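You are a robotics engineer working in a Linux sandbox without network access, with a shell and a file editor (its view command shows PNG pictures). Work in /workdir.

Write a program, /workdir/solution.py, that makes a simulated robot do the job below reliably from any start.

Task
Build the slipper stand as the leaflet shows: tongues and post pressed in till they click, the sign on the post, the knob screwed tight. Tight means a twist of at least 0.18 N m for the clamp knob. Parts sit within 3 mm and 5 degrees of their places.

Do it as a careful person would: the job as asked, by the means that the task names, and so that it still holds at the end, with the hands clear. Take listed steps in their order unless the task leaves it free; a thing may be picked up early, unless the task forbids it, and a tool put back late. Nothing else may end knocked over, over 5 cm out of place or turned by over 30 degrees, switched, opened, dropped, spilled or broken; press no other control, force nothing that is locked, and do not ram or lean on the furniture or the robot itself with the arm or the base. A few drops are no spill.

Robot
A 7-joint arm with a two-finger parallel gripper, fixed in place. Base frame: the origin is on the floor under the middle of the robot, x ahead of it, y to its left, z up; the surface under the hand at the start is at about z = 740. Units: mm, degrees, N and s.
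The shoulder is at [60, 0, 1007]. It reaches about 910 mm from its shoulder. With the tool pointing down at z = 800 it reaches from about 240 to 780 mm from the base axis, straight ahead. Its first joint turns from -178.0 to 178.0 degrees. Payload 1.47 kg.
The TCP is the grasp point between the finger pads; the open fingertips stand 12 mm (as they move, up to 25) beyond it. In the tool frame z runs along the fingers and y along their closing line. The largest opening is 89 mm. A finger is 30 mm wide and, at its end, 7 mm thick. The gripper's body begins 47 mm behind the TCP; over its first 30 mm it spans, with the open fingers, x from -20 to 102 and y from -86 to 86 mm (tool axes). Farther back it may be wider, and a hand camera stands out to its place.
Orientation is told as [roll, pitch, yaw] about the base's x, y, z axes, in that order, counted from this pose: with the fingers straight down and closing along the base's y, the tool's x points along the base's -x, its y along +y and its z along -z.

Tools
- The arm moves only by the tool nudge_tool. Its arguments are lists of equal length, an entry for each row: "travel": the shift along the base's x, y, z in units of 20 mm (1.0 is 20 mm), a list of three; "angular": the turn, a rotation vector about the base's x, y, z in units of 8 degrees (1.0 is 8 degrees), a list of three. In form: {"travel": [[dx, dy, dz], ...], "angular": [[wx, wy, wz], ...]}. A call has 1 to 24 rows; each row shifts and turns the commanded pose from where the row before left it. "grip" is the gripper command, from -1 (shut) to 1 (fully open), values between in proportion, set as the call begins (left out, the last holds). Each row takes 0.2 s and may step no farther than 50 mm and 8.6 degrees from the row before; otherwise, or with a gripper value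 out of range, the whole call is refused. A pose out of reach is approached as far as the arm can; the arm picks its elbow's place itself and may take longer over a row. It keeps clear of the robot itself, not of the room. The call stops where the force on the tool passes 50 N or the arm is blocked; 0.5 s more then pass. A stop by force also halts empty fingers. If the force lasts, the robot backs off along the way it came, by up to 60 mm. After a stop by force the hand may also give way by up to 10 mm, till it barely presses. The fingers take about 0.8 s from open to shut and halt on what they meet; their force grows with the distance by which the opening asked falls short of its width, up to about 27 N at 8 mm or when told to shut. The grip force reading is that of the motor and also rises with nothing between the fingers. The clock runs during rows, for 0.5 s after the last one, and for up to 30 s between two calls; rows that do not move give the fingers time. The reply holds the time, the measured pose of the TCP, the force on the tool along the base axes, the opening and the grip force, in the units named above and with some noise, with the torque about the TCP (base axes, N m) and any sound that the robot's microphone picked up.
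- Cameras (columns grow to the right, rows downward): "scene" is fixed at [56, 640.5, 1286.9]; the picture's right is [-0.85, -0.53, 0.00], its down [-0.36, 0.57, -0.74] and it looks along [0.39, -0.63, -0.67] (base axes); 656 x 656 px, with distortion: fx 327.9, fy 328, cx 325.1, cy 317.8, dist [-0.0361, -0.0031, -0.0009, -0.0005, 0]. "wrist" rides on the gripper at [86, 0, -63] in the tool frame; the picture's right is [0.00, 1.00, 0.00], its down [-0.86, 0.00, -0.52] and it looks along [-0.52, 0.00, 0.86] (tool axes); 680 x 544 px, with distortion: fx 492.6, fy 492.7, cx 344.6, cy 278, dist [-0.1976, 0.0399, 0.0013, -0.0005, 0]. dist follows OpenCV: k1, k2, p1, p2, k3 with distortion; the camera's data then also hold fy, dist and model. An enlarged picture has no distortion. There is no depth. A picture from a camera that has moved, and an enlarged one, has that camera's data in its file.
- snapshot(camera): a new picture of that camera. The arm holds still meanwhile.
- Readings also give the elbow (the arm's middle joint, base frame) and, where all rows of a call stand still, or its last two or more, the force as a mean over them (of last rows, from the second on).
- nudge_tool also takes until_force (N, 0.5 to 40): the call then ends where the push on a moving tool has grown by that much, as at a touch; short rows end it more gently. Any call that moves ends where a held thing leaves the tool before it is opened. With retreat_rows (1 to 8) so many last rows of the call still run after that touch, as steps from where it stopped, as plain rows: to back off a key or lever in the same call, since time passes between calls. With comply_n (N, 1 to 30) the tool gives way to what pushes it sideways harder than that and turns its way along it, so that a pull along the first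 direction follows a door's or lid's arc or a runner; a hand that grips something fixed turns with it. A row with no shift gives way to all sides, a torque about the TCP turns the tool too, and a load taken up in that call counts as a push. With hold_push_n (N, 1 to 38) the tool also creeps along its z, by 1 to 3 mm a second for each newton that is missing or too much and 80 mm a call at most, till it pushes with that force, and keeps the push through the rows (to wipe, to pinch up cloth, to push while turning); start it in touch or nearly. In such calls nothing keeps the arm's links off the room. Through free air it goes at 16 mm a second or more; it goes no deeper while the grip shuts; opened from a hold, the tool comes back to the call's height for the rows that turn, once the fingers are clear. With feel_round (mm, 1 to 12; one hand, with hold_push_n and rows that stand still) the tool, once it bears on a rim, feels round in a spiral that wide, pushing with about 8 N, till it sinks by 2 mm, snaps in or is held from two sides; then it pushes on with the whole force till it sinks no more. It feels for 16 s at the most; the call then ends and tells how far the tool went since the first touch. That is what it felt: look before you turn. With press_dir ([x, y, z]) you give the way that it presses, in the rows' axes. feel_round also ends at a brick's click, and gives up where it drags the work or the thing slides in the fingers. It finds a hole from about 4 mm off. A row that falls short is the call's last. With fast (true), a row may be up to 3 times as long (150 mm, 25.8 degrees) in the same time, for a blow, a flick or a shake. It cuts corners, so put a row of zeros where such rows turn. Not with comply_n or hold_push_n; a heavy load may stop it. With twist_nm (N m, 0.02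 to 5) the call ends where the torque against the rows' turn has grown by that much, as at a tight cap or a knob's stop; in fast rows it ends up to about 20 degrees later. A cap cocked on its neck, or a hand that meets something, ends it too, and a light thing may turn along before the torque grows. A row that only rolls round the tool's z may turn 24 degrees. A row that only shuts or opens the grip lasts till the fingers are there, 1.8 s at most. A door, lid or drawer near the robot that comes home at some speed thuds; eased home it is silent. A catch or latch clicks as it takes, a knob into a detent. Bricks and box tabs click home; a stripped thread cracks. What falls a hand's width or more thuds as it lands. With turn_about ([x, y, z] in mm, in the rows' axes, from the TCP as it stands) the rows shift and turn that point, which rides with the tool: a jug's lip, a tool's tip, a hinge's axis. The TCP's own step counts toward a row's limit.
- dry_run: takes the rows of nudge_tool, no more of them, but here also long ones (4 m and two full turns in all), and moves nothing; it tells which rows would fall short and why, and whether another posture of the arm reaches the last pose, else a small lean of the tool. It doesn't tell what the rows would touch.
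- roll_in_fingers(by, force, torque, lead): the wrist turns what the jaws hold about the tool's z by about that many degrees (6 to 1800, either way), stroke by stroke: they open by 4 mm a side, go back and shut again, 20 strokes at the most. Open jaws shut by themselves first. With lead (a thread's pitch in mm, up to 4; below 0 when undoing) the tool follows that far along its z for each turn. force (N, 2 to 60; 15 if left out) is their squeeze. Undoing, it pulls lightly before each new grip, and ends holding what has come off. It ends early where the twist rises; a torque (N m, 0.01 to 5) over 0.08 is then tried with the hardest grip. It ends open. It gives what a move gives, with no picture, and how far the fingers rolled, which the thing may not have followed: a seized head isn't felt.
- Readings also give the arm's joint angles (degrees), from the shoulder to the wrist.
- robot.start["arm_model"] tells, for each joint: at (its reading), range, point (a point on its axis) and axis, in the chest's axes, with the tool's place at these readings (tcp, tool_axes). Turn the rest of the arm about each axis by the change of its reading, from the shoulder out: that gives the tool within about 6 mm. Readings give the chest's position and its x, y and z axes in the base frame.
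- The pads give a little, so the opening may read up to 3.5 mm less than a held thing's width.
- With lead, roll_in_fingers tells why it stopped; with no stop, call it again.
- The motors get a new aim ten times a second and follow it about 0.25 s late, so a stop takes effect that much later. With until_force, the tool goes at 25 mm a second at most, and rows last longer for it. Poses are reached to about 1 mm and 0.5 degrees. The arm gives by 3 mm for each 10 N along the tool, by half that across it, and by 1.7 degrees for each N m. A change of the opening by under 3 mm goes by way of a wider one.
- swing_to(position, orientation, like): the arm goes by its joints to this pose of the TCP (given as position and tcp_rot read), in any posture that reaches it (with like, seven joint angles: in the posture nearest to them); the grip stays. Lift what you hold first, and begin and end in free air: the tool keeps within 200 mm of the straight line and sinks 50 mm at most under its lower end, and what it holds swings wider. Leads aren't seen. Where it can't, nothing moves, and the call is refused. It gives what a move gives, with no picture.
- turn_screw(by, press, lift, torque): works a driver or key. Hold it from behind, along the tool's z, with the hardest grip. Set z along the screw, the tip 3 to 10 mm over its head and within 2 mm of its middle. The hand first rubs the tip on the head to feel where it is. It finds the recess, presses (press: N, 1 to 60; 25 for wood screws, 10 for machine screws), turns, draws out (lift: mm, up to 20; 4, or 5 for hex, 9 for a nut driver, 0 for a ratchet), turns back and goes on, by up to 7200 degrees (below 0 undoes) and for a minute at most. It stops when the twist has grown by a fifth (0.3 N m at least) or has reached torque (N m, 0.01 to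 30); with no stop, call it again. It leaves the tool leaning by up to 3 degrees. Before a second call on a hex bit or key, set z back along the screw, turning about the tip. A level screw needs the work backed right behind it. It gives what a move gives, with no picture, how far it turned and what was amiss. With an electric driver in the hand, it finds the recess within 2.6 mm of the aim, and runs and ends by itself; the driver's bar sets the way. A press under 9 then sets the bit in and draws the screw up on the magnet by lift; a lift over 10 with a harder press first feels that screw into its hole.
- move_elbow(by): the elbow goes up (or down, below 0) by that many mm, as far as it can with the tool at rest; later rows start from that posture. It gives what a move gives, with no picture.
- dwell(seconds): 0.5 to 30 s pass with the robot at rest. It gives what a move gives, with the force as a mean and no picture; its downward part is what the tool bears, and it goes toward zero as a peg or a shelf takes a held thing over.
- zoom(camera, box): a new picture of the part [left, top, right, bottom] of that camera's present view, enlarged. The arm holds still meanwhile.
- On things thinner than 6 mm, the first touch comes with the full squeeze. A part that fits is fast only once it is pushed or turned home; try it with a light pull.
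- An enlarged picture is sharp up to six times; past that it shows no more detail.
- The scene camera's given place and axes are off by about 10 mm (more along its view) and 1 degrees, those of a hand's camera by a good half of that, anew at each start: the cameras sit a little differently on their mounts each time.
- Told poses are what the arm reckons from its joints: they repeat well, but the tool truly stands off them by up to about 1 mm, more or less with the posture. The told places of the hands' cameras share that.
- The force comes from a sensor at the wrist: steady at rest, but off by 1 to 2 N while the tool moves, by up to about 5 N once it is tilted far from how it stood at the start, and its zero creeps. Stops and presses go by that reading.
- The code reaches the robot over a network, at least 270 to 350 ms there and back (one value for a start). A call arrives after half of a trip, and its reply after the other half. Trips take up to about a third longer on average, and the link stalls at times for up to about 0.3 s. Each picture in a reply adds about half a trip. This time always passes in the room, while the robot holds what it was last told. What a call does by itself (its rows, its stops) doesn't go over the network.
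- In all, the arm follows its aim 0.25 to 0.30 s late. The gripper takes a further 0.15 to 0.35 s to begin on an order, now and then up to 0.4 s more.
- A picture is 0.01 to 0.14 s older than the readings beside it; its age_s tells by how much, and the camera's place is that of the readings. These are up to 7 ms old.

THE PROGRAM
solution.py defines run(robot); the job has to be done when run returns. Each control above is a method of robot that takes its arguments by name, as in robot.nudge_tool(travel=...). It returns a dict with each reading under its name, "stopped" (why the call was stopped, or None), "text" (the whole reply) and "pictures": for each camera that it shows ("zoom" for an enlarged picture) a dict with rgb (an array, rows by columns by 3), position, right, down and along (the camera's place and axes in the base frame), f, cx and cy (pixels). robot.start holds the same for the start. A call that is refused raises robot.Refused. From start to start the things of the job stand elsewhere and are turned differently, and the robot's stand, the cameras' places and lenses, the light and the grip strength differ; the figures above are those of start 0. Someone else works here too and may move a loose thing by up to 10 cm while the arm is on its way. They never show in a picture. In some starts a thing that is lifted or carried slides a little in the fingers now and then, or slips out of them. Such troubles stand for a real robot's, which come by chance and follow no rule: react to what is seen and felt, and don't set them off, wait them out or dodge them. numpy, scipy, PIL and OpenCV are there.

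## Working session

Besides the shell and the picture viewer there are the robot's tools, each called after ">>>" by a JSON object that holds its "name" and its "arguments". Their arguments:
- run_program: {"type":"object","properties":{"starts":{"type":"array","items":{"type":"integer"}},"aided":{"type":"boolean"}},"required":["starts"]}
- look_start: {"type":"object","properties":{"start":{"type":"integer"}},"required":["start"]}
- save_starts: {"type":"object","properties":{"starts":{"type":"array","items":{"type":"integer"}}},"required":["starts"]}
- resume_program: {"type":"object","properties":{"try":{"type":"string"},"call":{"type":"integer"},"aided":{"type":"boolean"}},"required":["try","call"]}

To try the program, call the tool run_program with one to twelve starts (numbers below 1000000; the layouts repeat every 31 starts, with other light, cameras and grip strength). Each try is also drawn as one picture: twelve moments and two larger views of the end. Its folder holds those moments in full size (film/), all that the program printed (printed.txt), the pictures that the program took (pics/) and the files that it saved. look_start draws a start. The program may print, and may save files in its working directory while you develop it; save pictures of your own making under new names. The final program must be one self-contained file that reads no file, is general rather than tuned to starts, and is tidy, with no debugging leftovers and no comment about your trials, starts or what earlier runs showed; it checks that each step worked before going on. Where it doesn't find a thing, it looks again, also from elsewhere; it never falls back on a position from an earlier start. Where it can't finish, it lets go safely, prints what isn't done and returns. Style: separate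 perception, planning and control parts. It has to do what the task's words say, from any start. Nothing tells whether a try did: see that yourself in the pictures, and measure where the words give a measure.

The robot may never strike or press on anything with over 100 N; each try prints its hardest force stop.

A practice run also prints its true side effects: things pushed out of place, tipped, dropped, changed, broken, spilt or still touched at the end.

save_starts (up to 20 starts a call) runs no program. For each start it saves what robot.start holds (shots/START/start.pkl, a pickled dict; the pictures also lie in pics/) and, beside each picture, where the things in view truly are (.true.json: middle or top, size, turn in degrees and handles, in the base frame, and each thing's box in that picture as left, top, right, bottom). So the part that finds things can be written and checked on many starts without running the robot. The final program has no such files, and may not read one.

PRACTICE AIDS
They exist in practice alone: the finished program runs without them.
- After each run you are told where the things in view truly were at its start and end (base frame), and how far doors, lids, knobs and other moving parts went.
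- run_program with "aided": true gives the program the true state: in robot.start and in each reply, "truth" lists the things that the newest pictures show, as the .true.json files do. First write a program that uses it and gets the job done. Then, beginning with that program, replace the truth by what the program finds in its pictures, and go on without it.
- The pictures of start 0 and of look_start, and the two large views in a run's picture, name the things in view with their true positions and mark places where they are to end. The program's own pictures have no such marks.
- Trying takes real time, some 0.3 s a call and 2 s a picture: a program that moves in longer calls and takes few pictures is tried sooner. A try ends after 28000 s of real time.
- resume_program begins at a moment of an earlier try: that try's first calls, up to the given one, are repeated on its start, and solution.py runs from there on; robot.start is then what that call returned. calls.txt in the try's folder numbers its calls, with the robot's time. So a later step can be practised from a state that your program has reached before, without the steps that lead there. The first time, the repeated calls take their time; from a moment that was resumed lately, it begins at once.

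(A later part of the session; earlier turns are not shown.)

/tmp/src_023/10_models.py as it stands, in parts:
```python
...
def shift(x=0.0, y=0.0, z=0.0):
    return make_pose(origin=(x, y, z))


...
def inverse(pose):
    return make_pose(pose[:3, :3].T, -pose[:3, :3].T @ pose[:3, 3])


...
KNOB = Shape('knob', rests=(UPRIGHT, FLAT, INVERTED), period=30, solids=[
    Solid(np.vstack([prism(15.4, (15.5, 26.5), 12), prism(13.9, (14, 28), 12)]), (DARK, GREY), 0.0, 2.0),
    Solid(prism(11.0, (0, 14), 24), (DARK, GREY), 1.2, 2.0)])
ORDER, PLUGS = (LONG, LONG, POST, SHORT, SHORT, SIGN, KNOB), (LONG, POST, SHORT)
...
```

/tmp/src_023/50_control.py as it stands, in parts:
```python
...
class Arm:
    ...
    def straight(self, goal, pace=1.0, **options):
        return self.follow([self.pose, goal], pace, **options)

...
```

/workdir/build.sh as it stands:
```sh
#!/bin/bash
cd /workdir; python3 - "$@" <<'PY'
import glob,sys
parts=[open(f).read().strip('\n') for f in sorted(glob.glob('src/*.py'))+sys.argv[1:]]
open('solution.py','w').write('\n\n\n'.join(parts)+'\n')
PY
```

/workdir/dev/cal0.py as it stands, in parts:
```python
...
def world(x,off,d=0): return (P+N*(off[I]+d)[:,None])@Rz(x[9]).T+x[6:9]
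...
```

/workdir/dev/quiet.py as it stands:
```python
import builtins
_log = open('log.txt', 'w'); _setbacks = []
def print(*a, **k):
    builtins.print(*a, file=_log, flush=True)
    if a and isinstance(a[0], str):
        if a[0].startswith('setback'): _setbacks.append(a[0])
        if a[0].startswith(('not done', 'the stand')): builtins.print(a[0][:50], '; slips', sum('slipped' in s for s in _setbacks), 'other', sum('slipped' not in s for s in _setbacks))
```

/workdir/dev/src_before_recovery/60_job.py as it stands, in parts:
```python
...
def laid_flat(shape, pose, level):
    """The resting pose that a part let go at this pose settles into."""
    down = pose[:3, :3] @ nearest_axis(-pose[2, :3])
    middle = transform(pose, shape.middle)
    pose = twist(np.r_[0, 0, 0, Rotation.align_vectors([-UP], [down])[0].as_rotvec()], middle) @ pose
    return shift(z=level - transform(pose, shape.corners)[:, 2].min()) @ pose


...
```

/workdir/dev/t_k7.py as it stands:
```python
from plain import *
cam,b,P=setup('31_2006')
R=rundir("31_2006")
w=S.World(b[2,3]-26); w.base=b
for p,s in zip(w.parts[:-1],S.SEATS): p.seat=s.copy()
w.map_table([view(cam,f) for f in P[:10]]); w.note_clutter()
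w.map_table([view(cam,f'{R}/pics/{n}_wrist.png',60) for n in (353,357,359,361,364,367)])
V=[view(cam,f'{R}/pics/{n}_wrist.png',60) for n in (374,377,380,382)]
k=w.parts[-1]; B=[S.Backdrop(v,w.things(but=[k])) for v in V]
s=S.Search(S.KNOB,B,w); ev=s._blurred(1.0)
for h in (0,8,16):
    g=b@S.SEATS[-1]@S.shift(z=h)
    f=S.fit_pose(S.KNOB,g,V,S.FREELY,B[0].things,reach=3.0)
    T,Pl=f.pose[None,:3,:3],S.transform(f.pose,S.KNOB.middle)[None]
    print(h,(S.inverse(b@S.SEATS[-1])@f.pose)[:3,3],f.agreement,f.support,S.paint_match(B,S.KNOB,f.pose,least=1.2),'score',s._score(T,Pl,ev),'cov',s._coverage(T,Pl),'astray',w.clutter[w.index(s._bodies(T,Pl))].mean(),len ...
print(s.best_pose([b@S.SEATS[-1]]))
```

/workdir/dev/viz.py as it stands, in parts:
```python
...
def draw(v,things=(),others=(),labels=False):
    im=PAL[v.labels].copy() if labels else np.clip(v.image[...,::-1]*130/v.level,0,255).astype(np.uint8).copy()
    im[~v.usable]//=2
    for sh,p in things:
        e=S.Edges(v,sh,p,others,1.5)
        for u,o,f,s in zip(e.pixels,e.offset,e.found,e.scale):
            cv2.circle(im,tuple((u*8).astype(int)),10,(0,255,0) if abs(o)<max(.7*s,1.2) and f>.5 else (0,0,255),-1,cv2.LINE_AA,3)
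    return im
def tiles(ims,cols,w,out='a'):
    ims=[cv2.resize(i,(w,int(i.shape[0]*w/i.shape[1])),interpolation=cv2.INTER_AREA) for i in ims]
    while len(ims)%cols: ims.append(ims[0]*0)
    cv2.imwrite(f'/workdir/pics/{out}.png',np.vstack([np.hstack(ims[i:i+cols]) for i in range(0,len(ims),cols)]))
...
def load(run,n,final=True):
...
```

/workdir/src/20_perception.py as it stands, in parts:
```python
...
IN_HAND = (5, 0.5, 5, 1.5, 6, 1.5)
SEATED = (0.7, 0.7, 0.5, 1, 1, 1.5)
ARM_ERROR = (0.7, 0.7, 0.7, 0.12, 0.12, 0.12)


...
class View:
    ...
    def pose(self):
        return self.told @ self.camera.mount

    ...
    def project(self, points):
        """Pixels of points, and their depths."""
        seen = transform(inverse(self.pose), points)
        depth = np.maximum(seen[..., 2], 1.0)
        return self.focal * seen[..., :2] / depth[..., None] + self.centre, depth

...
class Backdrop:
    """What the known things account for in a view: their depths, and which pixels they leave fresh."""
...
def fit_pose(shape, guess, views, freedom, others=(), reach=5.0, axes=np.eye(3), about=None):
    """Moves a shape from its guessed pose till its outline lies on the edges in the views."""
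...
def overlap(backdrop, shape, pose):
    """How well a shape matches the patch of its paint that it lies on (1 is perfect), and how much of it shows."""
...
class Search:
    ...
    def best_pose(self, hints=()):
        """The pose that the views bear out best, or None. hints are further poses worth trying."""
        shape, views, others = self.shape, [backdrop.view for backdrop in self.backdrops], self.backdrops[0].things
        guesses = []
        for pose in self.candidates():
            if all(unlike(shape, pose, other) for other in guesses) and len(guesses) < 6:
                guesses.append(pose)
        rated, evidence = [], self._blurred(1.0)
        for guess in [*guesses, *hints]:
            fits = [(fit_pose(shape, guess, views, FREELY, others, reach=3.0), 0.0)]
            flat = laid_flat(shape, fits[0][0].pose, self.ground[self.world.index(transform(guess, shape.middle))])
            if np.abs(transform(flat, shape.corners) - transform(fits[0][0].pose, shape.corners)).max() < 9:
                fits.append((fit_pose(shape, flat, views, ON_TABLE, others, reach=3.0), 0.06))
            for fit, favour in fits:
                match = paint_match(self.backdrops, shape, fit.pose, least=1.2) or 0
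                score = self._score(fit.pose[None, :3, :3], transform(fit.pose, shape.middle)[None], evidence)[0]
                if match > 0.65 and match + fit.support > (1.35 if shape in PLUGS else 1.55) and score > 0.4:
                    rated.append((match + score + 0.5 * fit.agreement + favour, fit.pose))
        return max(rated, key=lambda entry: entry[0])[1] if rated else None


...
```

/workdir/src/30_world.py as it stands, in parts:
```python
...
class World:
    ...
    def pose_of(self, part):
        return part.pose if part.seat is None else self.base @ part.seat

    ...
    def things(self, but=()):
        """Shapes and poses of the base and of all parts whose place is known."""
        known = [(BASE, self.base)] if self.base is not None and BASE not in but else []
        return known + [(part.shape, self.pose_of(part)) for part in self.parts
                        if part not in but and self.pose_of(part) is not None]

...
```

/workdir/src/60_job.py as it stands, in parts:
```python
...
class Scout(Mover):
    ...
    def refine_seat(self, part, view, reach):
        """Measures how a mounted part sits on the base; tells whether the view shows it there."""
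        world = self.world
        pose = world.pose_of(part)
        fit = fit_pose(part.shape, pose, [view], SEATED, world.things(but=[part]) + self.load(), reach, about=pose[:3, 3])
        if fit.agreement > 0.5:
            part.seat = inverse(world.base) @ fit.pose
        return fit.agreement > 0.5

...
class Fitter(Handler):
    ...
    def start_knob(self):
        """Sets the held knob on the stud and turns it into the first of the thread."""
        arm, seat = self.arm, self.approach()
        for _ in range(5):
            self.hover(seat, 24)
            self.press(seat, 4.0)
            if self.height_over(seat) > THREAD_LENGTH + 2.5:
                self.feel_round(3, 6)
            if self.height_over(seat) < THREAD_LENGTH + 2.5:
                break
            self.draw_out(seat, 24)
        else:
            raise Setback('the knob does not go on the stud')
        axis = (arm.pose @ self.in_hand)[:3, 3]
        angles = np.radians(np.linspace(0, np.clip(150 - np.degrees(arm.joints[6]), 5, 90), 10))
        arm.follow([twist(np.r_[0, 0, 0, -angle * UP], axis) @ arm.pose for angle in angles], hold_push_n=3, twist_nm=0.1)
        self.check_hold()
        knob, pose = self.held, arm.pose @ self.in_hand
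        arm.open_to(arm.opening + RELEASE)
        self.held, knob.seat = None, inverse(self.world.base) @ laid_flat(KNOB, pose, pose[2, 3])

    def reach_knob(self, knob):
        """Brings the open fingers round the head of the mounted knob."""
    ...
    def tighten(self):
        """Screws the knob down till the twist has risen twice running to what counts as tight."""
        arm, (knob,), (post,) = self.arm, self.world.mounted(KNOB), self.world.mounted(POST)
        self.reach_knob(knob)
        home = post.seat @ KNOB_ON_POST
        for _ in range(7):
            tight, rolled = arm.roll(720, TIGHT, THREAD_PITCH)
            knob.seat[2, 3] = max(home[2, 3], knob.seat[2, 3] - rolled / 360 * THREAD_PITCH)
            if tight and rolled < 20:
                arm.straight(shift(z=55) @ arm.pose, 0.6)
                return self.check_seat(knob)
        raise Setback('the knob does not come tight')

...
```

```bash
cd /workdir && L=runs/032_start2006/log.txt; a=$(grep -n "== mount knob" $L | head -1 | cut -d: -f1); b=$(grep -n "setback while tightening" $L | head -1 | cut -d: -f1); grep -n "^setback" $L | head -3; sed -n "${a},${b}p" $L | cut -c1-330
```

```text
207:setback while mounting the short tongue: the fingers missed the short tongue
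481:setback while tightening the knob: the knob is not where it should be
628:setback while mounting the knob: no knob is to be seen
== mount knob at call 303
  taking 4.3s (array([   0.  ,    8.07,   33.82, -119.27,  119.27,   15.7 ]), np.float64(55.7505154497033), np.float64(3.71), array([449.95,  95.64, 740.37,   0.  ,   0.  ,  92.  ]))
   #304 swing0  t: 617.4 [454.0, -51.1, 1085.5] [0.4, 0.3, -125.5] force: [1.0, 1.5, -0.8] w: 40.5 g: 0.0 q: [-17.7, -16.3, 8.6, 114.2, 2.6, 81.5, -64.2] 
   #305 nudge1 {'grip': 0.2556422398581826} t: 618.9 [454.3, -51.2, 1085.2] [0.3, 0.3, -125.5] mf: [0.91, 1.08, -0.98] w: 56.4 g: 0.0 q: [-17.7, -16.2, 8.6, 114.2, 2.5, 81.5, -64.2] 
   #306 swing0  t: 620.7 [410.0, 30.2, 963.1] [-4.4, -5.7, -150.2] force: [1.1, 1.0, -0.8] w: 56.4 g: 0.0 q: [-1.6, -16.9, 5.1, 133.7, 3.0, 70.3, -27.6] 
   #307 swing0  t: 622.7 [314.1, 83.5, 854.0] [0.3, -14.9, -175.1] force: [1.1, 0.9, -0.6] w: 56.4 g: 0.0 q: [14.0, -17.6, 2.2, 153.2, 3.8, 59.2, 8.7] 
   #308 swing0  t: 623.9 [314.4, 83.1, 819.8] [0.2, -15.0, -175.1] force: [0.5, 1.2, -0.5] w: 56.4 g: 0.1 q: [13.9, -12.2, 2.3, 155.2, 4.1, 51.9, 8.2] 
   #309 snap
  fit sight knob d [ 0.28 -0.55 -0.   -0.   -0.    2.16] seen 1.00 agree 0.91
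   #310 nudge4  t: 626.5 [315.2, 83.0, 803.3] [-0.2, -15.1, -172.5] mf: [0.73, 0.96, -0.69] w: 56.4 g: 0.1 q: [14.2, -9.2, 2.2, 155.8, 3.9, 48.4, 6.0] 
   #311 nudge9 {'until_force': 5} t: 629.3 [314.0, 82.3, 774.1] [-0.2, -15.1, -172.5] mf: [0.79, 0.68, -0.75] w: 56.4 g: 0.1 q: [14.2, -3.7, 2.3, 156.9, 4.0, 41.9, 5.6] 
   #312 nudge1 {'grip': -1.0} t: 631.0 [314.0, 83.1, 774.5] [0.0, -15.0, -172.6] mf: [0.73, 0.65, -0.64] w: 30.8 g: 27.8 q: [14.2, -3.8, 2.5, 156.9, 3.8, 41.8, 6.1] 
   #313 nudge8 {'until_force': 12} t: 633.6 [314.1, 83.2, 804.1] [0.0, -15.0, -172.6] mf: [0.7, 0.92, -0.76] w: 30.8 g: 27.3 q: [14.2, -9.6, 2.5, 156.0, 3.7, 48.5, 6.3] 
   #314 swing0  t: 635.4 [391.9, 103.6, 839.4] [0.0, -15.1, -172.7] force: [0.8, 1.1, -0.2] w: 30.8 g: 28.5 q: [13.7, -0.3, 2.4, 138.4, 2.7, 56.9, 7.0] 
   #315 swing0  t: 636.8 [442.7, 94.8, 809.0] [-0.1, -15.0, -177.9] force: [0.9, 0.8, -0.9] w: 30.8 g: 28.1 q: [11.8, 11.0, 0.8, 130.0, 3.3, 53.7, 8.3] 
   #316 snap
  fit feel_out knob d [ 0.31 -0.66 -0.17 -1.07 -0.18  0.36] seen 0.55 agree 0.91
  fit feel_out knob d [ 0.32 -0.71 -0.15 -1.22 -0.19  0.36] seen 0.55 agree 0.91
  fit feel_out knob d [ 0.33  0.55 -1.08  2.63 -0.28  0.31] seen 0.55 agree 0.94
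  fit feel_out knob d [ 0.3  -1.53  0.68 -3.26 -0.26  0.29] seen 0.57 agree 0.79
  fit feel_out knob d [ 0.34  2.37 -2.08  7.79 -0.33  0.29] seen 0.56 agree 0.91
  fit feel_out knob d [ 0.28 -2.78  1.86 -6.67 -0.17  0.3 ] seen 0.54 agree 0.89
  fit feel_out knob d [ 0.32  4.49 -3.11 14.16 -0.47  0.12] seen 0.56 agree 0.94
   #317 nudge10 {'until_force': 3.0} t: 640.8 [442.2, 95.1, 774.3] [-0.1, -15.0, -177.9] force: [1.0, 1.0, -0.3] w: 30.8 g: 28.3 q: [11.8, 15.6, 0.9, 130.9, 3.4, 48.3, 8.0] stopped in row 10: touch STOPPED
   #318 nudge1 {'grip': 0.054054054054053946} t: 642.5 [442.1, 95.1, 774.3] [-0.1, -15.0, -177.9] mf: [0.84, 0.92, -0.7] w: 46.7 g: 0.1 q: [11.8, 15.6, 0.9, 130.9, 3.4, 48.3, 8.0] 
   #319 nudge5  t: 644.3 [441.9, 95.2, 819.6] [-0.1, -15.0, -177.9] mf: [0.49, 0.8, -0.59] w: 46.7 g: 0.1 q: [11.7, 9.7, 0.9, 129.7, 3.2, 55.4, 8.4] 
  taking 0.1s (array([  0.  ,   0.  ,  34.79,   0.  , 180.  ,   0.  ]), np.float64(55.75051544970331), np.float64(0.39), None)
   #320 nudge1 {'grip': 0.2556422398581826} t: 646.3 [441.8, 95.2, 819.4] [-0.1, -15.0, -177.9] mf: [0.56, 0.76, -0.87] w: 55.9 g: 0.1 q: [11.7, 9.7, 0.9, 129.7, 3.2, 55.4, 8.4] 
   #321 swing0  t: 647.8 [449.9, 96.0, 820.1] [0.1, 0.0, -177.5] force: [0.7, 1.1, -1.1] w: 55.9 g: 0.0 q: [12.8, 1.8, 1.1, 142.2, -0.2, 36.0, 11.5] 
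   #322 snap
  fit sight knob d [-0.13 -0.38 -0.   -0.    0.   -1.51] seen 1.00 agree 0.90
   #323 nudge4  t: 650.4 [451.3, 95.0, 805.3] [0.1, 0.0, -179.2] mf: [1.11, 0.8, -0.99] w: 55.9 g: 0.1 q: [12.7, 4.2, 1.0, 142.4, -0.3, 33.4, 13.1] 
   #324 nudge9 {'until_force': 5} t: 653.1 [451.8, 95.4, 775.6] [0.1, 0.0, -179.2] mf: [1.15, 1.2, -0.96] w: 55.9 g: 0.1 q: [12.7, 9.0, 1.0, 142.9, -0.5, 28.0, 13.3] 
   #325 nudge1 {'grip': -1.0} t: 655.2 [451.7, 95.5, 775.8] [-0.1, -0.1, -179.1] mf: [0.88, 0.98, -0.75] w: 30.8 g: 27.9 q: [12.5, 9.0, 1.1, 142.9, -0.1, 28.1, 12.8] 
   #326 nudge8 {'until_force': 12} t: 657.9 [451.9, 95.8, 805.5] [-0.1, 0.0, -179.1] mf: [0.59, 0.84, -1.25] w: 30.8 g: 28.2 q: [12.5, 4.2, 1.2, 142.3, 0.1, 33.5, 12.7] 
== start_knob  at call 326
   #327 swing0  t: 659.5 [452.0, 95.9, 840.7] [-0.1, 0.0, -179.1] force: [0.9, 0.8, -0.8] w: 30.8 g: 28.2 q: [12.4, -0.7, 1.3, 140.9, 0.2, 39.9, 12.6] 
   #328 swing0  t: 660.8 [452.5, 95.9, 895.9] [-0.1, -0.1, -179.1] force: [0.8, 0.7, -1.1] w: 30.8 g: 27.5 q: [12.3, -7.0, 1.3, 137.2, 0.4, 49.9, 12.5] 
   #329 swing0  t: 662.2 [451.8, 95.6, 965.8] [-0.1, 0.0, -179.1] force: [1.0, 0.7, -1.0] w: 30.8 g: 28.1 q: [12.2, -12.4, 1.4, 130.3, 0.5, 62.1, 12.4] 
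   #330 swing0  t: 663.6 [451.6, 95.9, 1045.7] [-0.1, -0.1, -179.1] force: [1.0, 1.1, -1.3] w: 30.8 g: 28.0 q: [12.0, -14.7, 1.5, 119.3, 0.5, 75.5, 12.4] 
   #331 swing0  t: 665.1 [515.3, -60.0, 1065.0] [-0.1, -0.2, 173.5] force: [0.8, 1.0, -1.3] w: 30.8 g: 27.4 q: [2.7, -3.8, -9.9, 105.0, -0.6, 79.0, -0.5] 
   #332 snap
  fit feel_out knob d [ 0.68 -0.36 -0.36 -0.21  1.72 -0.04] seen 0.59 agree 0.88
  fit feel_out knob d [ 0.67 -0.36 -0.36 -0.2   1.77 -0.04] seen 0.59 agree 0.91
  fit feel_out knob d [ 2.42 -0.36 -0.14 -0.2  -2.48 -0.03] seen 0.59 agree 0.88
  fit feel_out knob d [-1.17 -0.35  0.01 -0.33  3.7  -0.04] seen 0.58 agree 0.81
  fit feel_out knob d [ 3.87 -0.32  0.35 -0.28 -5.96 -0.05] seen 0.59 agree 0.94
  fit feel_out knob d [-3.06 -0.33  0.84 -0.26  5.64 -0.01] seen 0.57 agree 0.78
  fit feel_out knob d [  5.41  -0.3    1.21  -0.43 -10.08  -0.13] seen 0.60 agree 0.82
  fit feel_out knob d [-5.39 -0.2   2.55 -0.1   7.95  0.  ] seen 0.50 agree 0.90
  fit check_base base d [ 0.38  0.32 -0.13  0.    0.    0.07] seen 0.21 agree 0.91
   #333 nudge4 {'until_force': 8} t: 667.8 [514.6, -58.6, 1051.6] [0.4, 0.1, 174.2] mf: [1.02, 0.84, -1.19] w: 30.8 g: 28.3 q: [2.9, -4.3, -9.6, 107.7, -1.1, 76.4, -0.6] 
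   #334 snap
  fit feel_out knob d [-0.46  0.28 -0.49  0.3   2.3   0.01] seen 0.60 agree 0.94
  fit check_base base d [-0.06  0.06 -0.15  0.    0.   -0.04] seen 0.21 agree 0.93
   #335 nudge13 {'until_force': 4.0} t: 671.8 [515.4, -59.8, 1033.5] [0.3, 0.1, 174.2] force: [0.5, 0.6, -0.5] w: 30.8 g: 27.8 q: [2.7, -3.9, -9.7, 110.3, -1.0, 73.5, -0.9] stopped in row 12: touch STOPPED
   #336 nudge15 {'hold_push_n': 3, 'twist_nm': 0.1} t: 677.3 [513.1, -62.0, 1033.4] [0.3, 0.4, 84.0] mf: [-6.28, -1.74, 2.69] w: 30.8 g: 28.0 q: [-0.3, -3.9, -7.0, 110.3, -0.9, 73.9, 89.0] 
   #337 nudge1 {'grip': 0.054054054054053946} t: 679.6 [513.6, -61.9, 1033.4] [0.3, 0.4, 83.9] mf: [-0.11, 0.5, -0.83] w: 47.1 g: 0.1 q: [-0.4, -3.9, -7.0, 110.3, -0.9, 73.9, 89.0] 
== tighten  at call 337
   #338 nudge4 {'until_force': 6} t: 681.4 [514.8, -59.1, 1031.4] [0.1, -0.3, 83.9] mf: [1.04, 0.8, -0.93] w: 47.1 g: 0.0 q: [-0.3, -3.8, -7.0, 110.6, -0.2, 73.4, 88.8] 
   #339 nudge6  t: 683.5 [514.8, -59.1, 1031.3] [0.1, -0.3, 83.9] mf: [1.07, 0.8, -0.89] w: 47.1 g: 0.1 q: [-0.3, -3.8, -7.0, 110.6, -0.2, 73.4, 88.8] 
   #340 roll_0 {'by': 720, 'force': 15, 'torque': 0.25, 'lead': 1.0} t: 736.6 [512.8, -60.1, 1029.8] [-0.2, -0.3, 83.8] mf: [1.2, 0.74, -0.96] w: 44.9 g: 0.0 q: [-5.0, -4.4, -2.6, 111.6, 0.1, 72.6, 88.6] fingers rolled: 720.0 strokes: 5 
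   #341 roll_0 {'by': 720, 'force': 15, 'torque': 0.25, 'lead': 1.0} t: 790.1 [512.9, -59.2, 1028.1] [-0.8, -0.5, 83.7] mf: [0.99, 1.27, -0.74] w: 45.3 g: 0.1 q: [-6.4, -4.9, -1.3, 112.4, 0.4, 71.7, 88.5] fingers rolled: 720.0 strokes: 5 
   #342 roll_0 {'by': 720, 'force': 15, 'torque': 0.25, 'lead': 1.0} t: 850.8 [513.2, -59.8, 1028.4] [-0.7, 0.7, -146.0] mf: [1.07, 1.07, -1.08] w: 45.3 g: 0.1 q: [-2.0, -4.3, -5.7, 111.6, 0.5, 72.6, -41.9] fingers rolled: 648.0 strokes: 6 stopped: the twist at the wrist rose to the torque asked for STOPPED
   #343 roll_0 {'by': 720, 'force': 15, 'torque': 0.25, 'lead': 1.0} t: 864.0 [513.2, -59.9, 1028.6] [-0.7, 0.7, -148.1] mf: [0.95, 1.11, -0.83] w: 45.3 g: 0.1 q: [-2.1, -4.3, -5.7, 111.6, 0.6, 72.6, -39.8] fingers rolled: 1.0 strokes: 2 stopped: the twist at the wrist rose to the torque asked for STOPPED
   #344 nudge6  t: 866.1 [512.6, -59.7, 1083.7] [-0.7, 0.7, -148.1] mf: [0.78, 1.1, -0.68] w: 45.3 g: 0.0 q: [-2.1, -4.3, -5.6, 102.7, 0.5, 81.6, -39.7] 
   #345 snap
  fit refine_seat knob d [ 0.73 -0.31 -0.24  0.16  0.58  0.05] seen 0.81 agree 0.37
setback while tightening the knob: the knob is not where it should be
```

```bash
cd /workdir/dev && cat > t_k8.py <<'E'
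from viz import *
v=load('32_2006',345); d=v.d; b=d['base']
print(b, d['parts'][-1][1], d['parts'][2][1], d['parts'][-2][1],[t for t in d['truth'] if 'knob' in t['name']] if isinstance(d['truth'],list) else d['truth'].keys())
k=b@d['parts'][-1][1]; others=[t for t in v.things if t[0] is not S.KNOB]
ims=[]
for fr in (S.SEATED,(2,2,1,1,1,15),S.FREELY):
    f=S.fit_pose(S.KNOB,k,[v],fr,others,5.0,about=k[:3,3]); print((f.pose-k)[:3,3],f.agreement,f.support,S.overlap(S.Backdrop(v,others),S.KNOB,f.pose))
    u=v.project(k[:3,3])[0].astype(int); im=draw(v,[(S.KNOB,f.pose)],others); ims.append(im[u[1]-100:u[1]+120,u[0]-110:u[0]+110])
tiles(ims,3,450)
E
OMP_NUM_THREADS=1 python3 t_k8.py; cd ..; grep -h "fit refine_seat" runs/029*/log.txt runs/030*/log.txt runs/032*/log.txt | awk '{k=$3; a=$NF; n[k]++; s[k]=s[k]" "a} END{for(k in n) print k, n[k], s[k]}'
```

```text
[[ -0.6    0.8    0.   514.54]
 [ -0.8   -0.6    0.   -59.69]
 [  0.    -0.     1.   766.06]
 [  0.     0.     0.     1.  ]] [[ -0.86   0.52   0.     2.76]
 [ -0.52  -0.86  -0.     0.15]
 [  0.    -0.     1.   225.92]
 [  0.     0.     0.     1.  ]] [[  1.    -0.01  -0.     0.11]
 [  0.01   1.     0.     0.01]
 [  0.    -0.     1.   -16.08]
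 [  0.     0.     0.     1.  ]] [[  1.    -0.02   0.    -0.06]
 [  0.02   1.     0.     0.05]
 [ -0.    -0.     1.   190.08]
 [  0.     0.     0.     1.  ]] [{'name': 'clamp knob', 'centre': [513.0, -60.0, 1006.0], 'size': [31.0, 31.0, 28.0], 'yaw': 48.0, 'tilt': 0, 'foot_top_z': [992.0, 1020.0]}]
[ 0.39  0.69 -0.24] 0.36893046 0.83601373 (np.float64(0.9209702660406885), np.float64(1.0))
[ 1.35  2.08 -0.62] 0.81578946 0.9901127 (np.float64(0.9559838520640709), np.float64(0.9988285825849278))
[ 0.55  1.5  -1.59] 0.8717949 1.0 (np.float64(0.9600970612024805), np.float64(0.9797832980972516))
short 34  0.99 0.98 0.99 0.99 1.00 0.93 0.99 1.00 0.97 0.99 0.99 1.00 1.00 0.99 0.98 0.99 1.00 1.00 1.00 1.00 0.98 0.99 0.96 0.96 0.97 1.00 0.99 0.99 0.99 0.98 0.99 1.00 0.99 1.00
long 34  1.00 0.99 1.00 1.00 0.97 0.97 0.99 1.00 1.00 1.00 1.00 1.00 1.00 1.00 1.00 1.00 1.00 1.00 1.00 1.00 1.00 1.00 1.00 1.00 1.00 0.99 1.00 1.00 0.99 1.00 1.00 1.00 1.00 1.00
knob 14  0.92 0.82 0.90 0.95 1.00 0.90 0.84 0.92 0.87 0.66 0.82 0.71 0.89 0.37
post 34  0.97 0.84 0.98 0.56 0.94 0.87 0.95 0.88 0.89 0.71 0.91 0.69 0.92 0.91 0.95 0.62 0.95 0.92 0.97 0.93 0.99 0.86 0.99 0.94 0.92 0.79 0.91 0.64 0.98 0.56 0.93 0.87 0.96 0.90
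sign 17  0.99 1.00 0.98 0.99 0.99 0.98 0.98 1.00 1.00 0.96 1.00 0.97 0.98 1.00 0.99 1.00 0.99
```

View /workdir/pics/a.png

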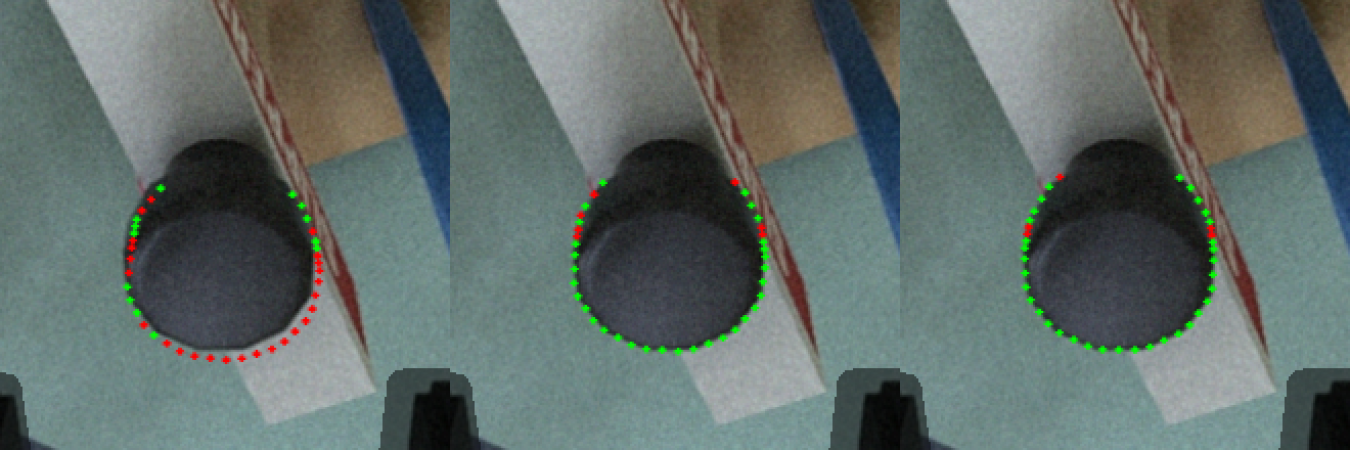

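```bash
cd /workdir && python3 - <<'E'
def sub(path, a, b):
    s=open(path).read(); assert s.count(a)==1,(path,a,s.count(a)); open(path,'w').write(s.replace(a,b))
sub('src/20_perception.py',"SEATED = (0.7, 0.7, 0.5, 1, 1, 1.5)\n","SEATED = (0.7, 0.7, 0.5, 1, 1, 1.5)\nON_STUD = (2, 2, 1, 1, 1, 15)\n")
sub('src/20_perception.py',"""                if match > 0.65 and match + fit.support > (1.35 if shape in PLUGS else 1.55) and score > 0.4:
""","""                likely = match > 0.65 and match + fit.support > (1.35 if shape in PLUGS else 1.55) and score > 0.4
                if likely or min(match, fit.agreement) > 0.85:
""")
sub('src/60_job.py',"""        pose = world.pose_of(part)
        fit = fit_pose(part.shape, pose, [view], SEATED, world.things(but=[part]) + self.load(), reach, about=pose[:3, 3])
""","""        pose, freedom = world.pose_of(part), ON_STUD if part.shape is KNOB else SEATED
        fit = fit_pose(part.shape, pose, [view], freedom, world.things(but=[part]) + self.load(), reach, about=pose[:3, 3])
""")
sub('src/60_job.py',"""        self.held, knob.seat = None, inverse(self.world.base) @ laid_flat(KNOB, pose, pose[2, 3])
""","""        self.held, knob.seat = None, inverse(self.world.base) @ laid_flat(KNOB, pose, pose[2, 3])
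        knob.seat[:2, 3] = seat[:2, 3]
""")
sub('src/60_job.py',"""            if tight and rolled < 20:
                arm.straight(shift(z=55) @ arm.pose, 0.6)
""","""            if tight and rolled < 20:
                knob.seat = home
                arm.straight(shift(z=55) @ arm.pose, 0.6)
""")
E
./build.sh && cd dev && OMP_NUM_THREADS=1 python3 t_k7.py; cat t_insp.py | head -60; grep -n "def mounting_grips" -A40 ../src/40_planning.py
```

```text
0 [-0.63 -0.6  -1.64] 0.9557396 0.9941142 0.9419502306078406 score [0.1] cov [0.04] astray 0.0 11130
8 [ 0.3  -0.5   6.46] 0.5293007 0.7097441 0.832317070676764 score [0.05] cov [0.04] astray 0.0 11130
16 [-0.1  -0.48 15.73] 0.3764435 0.6161684 0.6973645855967527 score [0.01] cov [0.04] astray 0.0 11130
[[ -0.5    0.87   0.01 514.24]
 [ -0.87  -0.5   -0.04 -58.69]
 [ -0.03  -0.03   1.   990.7 ]
 [  0.     0.     0.     1.  ]]
from cases import *
C=pickle.load(open('/tmp/inspects.pkl','rb'))
class Fake(S.Scout):
    def __init__(s,w): s.world=w
def one(i):
    c=C[i]; t0=time.time(); V=[load(c['run'],k) for k in c['snaps']]; w=world_at(c['run'],c['snaps'][-1]); sh=SH[c['name']]
    part=next((p for p in w.parts if p.shape is sh and w.pose_of(p) is None),None)
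    pose=Fake(w).identify(part,V); t=c['truth'][0] if c['truth'] else None
    if pose is None: return i,c['dist']>=110,f"{i} {c['run']} {c['name'][:5]} d{c['dist']:.0f} {t and (t['centre'],t['tilt'])} NONE",time.time()-t0
    m=S.transform(pose,sh.middle); t=min(c['truth'],key=lambda t:np.linalg.norm(m-t['centre']),default=None)
    err=np.linalg.norm(m-t['centre']) if t else 999; tilt=np.degrees(np.arccos(np.clip(pose[2,2],-1,1)))
    B=Fake(w).backdrops(V,part); ag=S.Fit(pose,[S.Edges(v,sh,pose,w.things(),1.5) for v in V]).agreement; ma=S.paint_match(B,sh,pose); E=[S.Edges(v,sh,pose,w.things(),2.) for v in V]; su=sum(e.found.sum() for e in E)/max(1,sum(len(e.points) for e in E)); shs=sum(S.overlap(b,sh,pose)[1] for b in B); se=S.Search(sh,B,w); sc=se._score(pose[None,:3,:3],m[None],se._blurred(1.))[0]
    return i,err<4.5 and abs(tilt-t['tilt'])<6,f"ag {ag:.2f} ma {ma:.2f} su {su:.2f} sh {shs:.1f} sc {sc:.2f} {i} {c['run']} {c['name'][:5]} d{c['dist']:.0f} {t and (t['centre'],t['tilt'])} got {m.round()} tilt {tilt:.0f} err {err:.1f}",time.time()-t0
if __name__=='__main__':
    from multiprocessing import Pool
    ids=[int(a) for a in sys.argv[1:]]
    if not ids:
        seen=set()
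        for i,c in enumerate(C):
            key=(c['run'],c['name'],tuple(c['truth'][0]['centre']) if c['dist']<110 else tuple((c['place']//150).tolist()))
            if key not in seen: seen.add(key); ids.append(i)
    with Pool(2) as P: R=P.map(one,ids,1)
    for r in R:
        if not r[1] or sys.argv[1:]: print('ok ' if r[1] else 'BAD',r[2])
    print('lowest ok',*sorted(r[2] for r in R if r[1] and r[2].startswith('ag'))[:8],sep='\n'); print('lowest match',sorted(r[2][11:15] for r in R if r[1] and r[2].startswith('ag'))[:10])
    print(sum(r[1] for r in R),'of',len(R),'time',np.mean([r[3] for r in R]))
211:def mounting_grips(shape):
212-    """The grips in which a part can be mounted.
213-
214-    Tongues and post are held aslant, so that the hand is aslant too once they stand upright and the
215-    camera looks at their tenon. Sign and knob are held straight from above.
216-    """
217-    if shape not in PLUGS:
218-        return [make_grip(shape, alike, -Z, Y, 0, 0, 22 if shape is SIGN else 18) for alike in shape.alike]
219-    depth = min(shape.size[1] - 1.0, 16.0)
220-    return [make_grip(shape, alike, Y, -X, slant, -station, depth, (slant - 48) / 10)
221-            for slant, station in STATIONS[shape].items() for alike in shape.alike]
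222-
223-
224-def carrying_grips(shape, pose):
225-    """Grips for moving a part from where it lies or leans to a better place."""
226-    sides = [X, Z] if shape is KNOB else [axis for axis in (X, Y, Z) if shape.size @ axis < 60]
227-    leans = [0, *LEANS[shape], *np.negative(LEANS[shape])]
228-    best = Z * STATIONS[shape][48] if shape in PLUGS else shape.middle
229-    grips = []
230-    for alike, side, down in itertools.product(shape.alike, sides, (X, Y, Z, -X, -Y, -Z)):
231-        uprightness = -(pose @ alike)[2, :3] @ down
232-        if side @ down or uprightness < 0.5:
233-            continue
234-        height = abs(shape.size @ down)
235-        depths = [(min(height - 1, 22), 0.0), (min(height / 2 + 1, 11), 1.5)]
236-        for across in (side, -side):
237-            along = np.cross(across, down)
238-            length = abs(shape.size @ along)
239-            stride = min(25.0, length / 5)
240-            offsets = [k * stride for k in range(-5, 6) if abs((best - shape.middle) @ along + k * stride) < length / 2 - 3]
241-            for tilt, offset, (depth, shallow), lean in itertools.product(TILTS, offsets, depths, leans):
242-                cost = abs(offset) / stride / 2 + (tilt / 40) ** 2 + shallow + abs(lean) / 6 + 4 * (1 - uprightness)
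243-                if not (lean and (shallow or abs(tilt) > 30)):
244-                    grips.append(make_grip(shape, alike, down, across, tilt, best @ along + offset, depth - 0.3 * abs(lean), cost, lean))
245-    return [grip for grip in grips if grip]
246-
247-
248-def topples(rest):
249-    return any(rest is other for other in TOPPLING)
250-
251-
```

```bash
cd /workdir/dev && ls -la /tmp/inspects.pkl; nproc; OMP_NUM_THREADS=1 timeout 560 python3 t_insp.py 2>&1 | cut -c1-200 | tail -30
```

```text
-rw-r--r-- 1 agent agent 79607 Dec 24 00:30 /tmp/inspects.pkl
2
BAD 107 21_162 short d21 ([612.0, -360.0, 746.0], 90) NONE
BAD 113 21_162 post d58 ([755.0, -61.0, 749.0], 90) NONE
BAD 115 21_162 post d66 ([755.0, -60.0, 749.0], 90) NONE
BAD ag 0.73 ma 0.94 su 0.90 sh 3.8 sc 1.46 176 21_168 post d4 ([667.0, -219.0, 770.0], 93) got [ 666. -219.  765.] tilt 93 err 4.6
BAD ag 0.55 ma 0.79 su 0.82 sh 3.6 sc 1.00 177 21_168 short d6 ([680.0, -307.0, 746.0], 90) got [ 677. -309.  754.] tilt 82 err 8.1
lowest ok
ag 0.40 ma 0.93 su 0.81 sh 4.0 sc 1.47 184 21_168 short d1 ([438.0, -173.0, 746.0], 90) got [ 437. -173.  746.] tilt 90 err 1.4
ag 0.47 ma 0.91 su 0.77 sh 3.9 sc 1.44 183 21_168 short d2 ([435.0, -174.0, 746.0], 90) got [ 433. -174.  746.] tilt 90 err 2.3
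ag 0.59 ma 0.88 su 0.88 sh 3.5 sc 1.43 179 21_168 post d2 ([401.0, -324.0, 749.0], 90) got [ 398. -324.  749.] tilt 90 err 2.6
ag 0.61 ma 0.91 su 0.86 sh 3.9 sc 1.36 181 21_168 short d2 ([679.0, -309.0, 746.0], 90) got [ 678. -311.  746.] tilt 90 err 1.7
ag 0.61 ma 0.93 su 0.93 sh 3.8 sc 1.41 175 21_168 long  d2 ([553.0, -376.0, 746.0], 90) got [ 553. -377.  746.] tilt 90 err 0.8
ag 0.63 ma 0.90 su 0.90 sh 3.9 sc 1.59 180 21_168 post d2 ([402.0, -323.0, 749.0], 90) got [ 401. -325.  749.] tilt 90 err 1.9
ag 0.64 ma 0.94 su 0.89 sh 4.0 sc 1.41 186 21_168 short d2 ([591.0, -313.0, 746.0], 90) got [ 591. -314.  743.] tilt 90 err 3.3
ag 0.64 ma 0.94 su 0.91 sh 3.8 sc 1.33 174 21_168 long  d2 ([559.0, -279.0, 746.0], 90) got [ 559. -280.  743.] tilt 90 err 3.6
lowest match ['0.79', '0.87', '0.88', '0.89', '0.89', '0.89', '0.90', '0.90', '0.91', '0.91']
120 of 125 time 8.245028602600097
```

```bash
cd /workdir && ./build.sh dev/hooks.py dev/quiet.py
```

```text
(no output)
```

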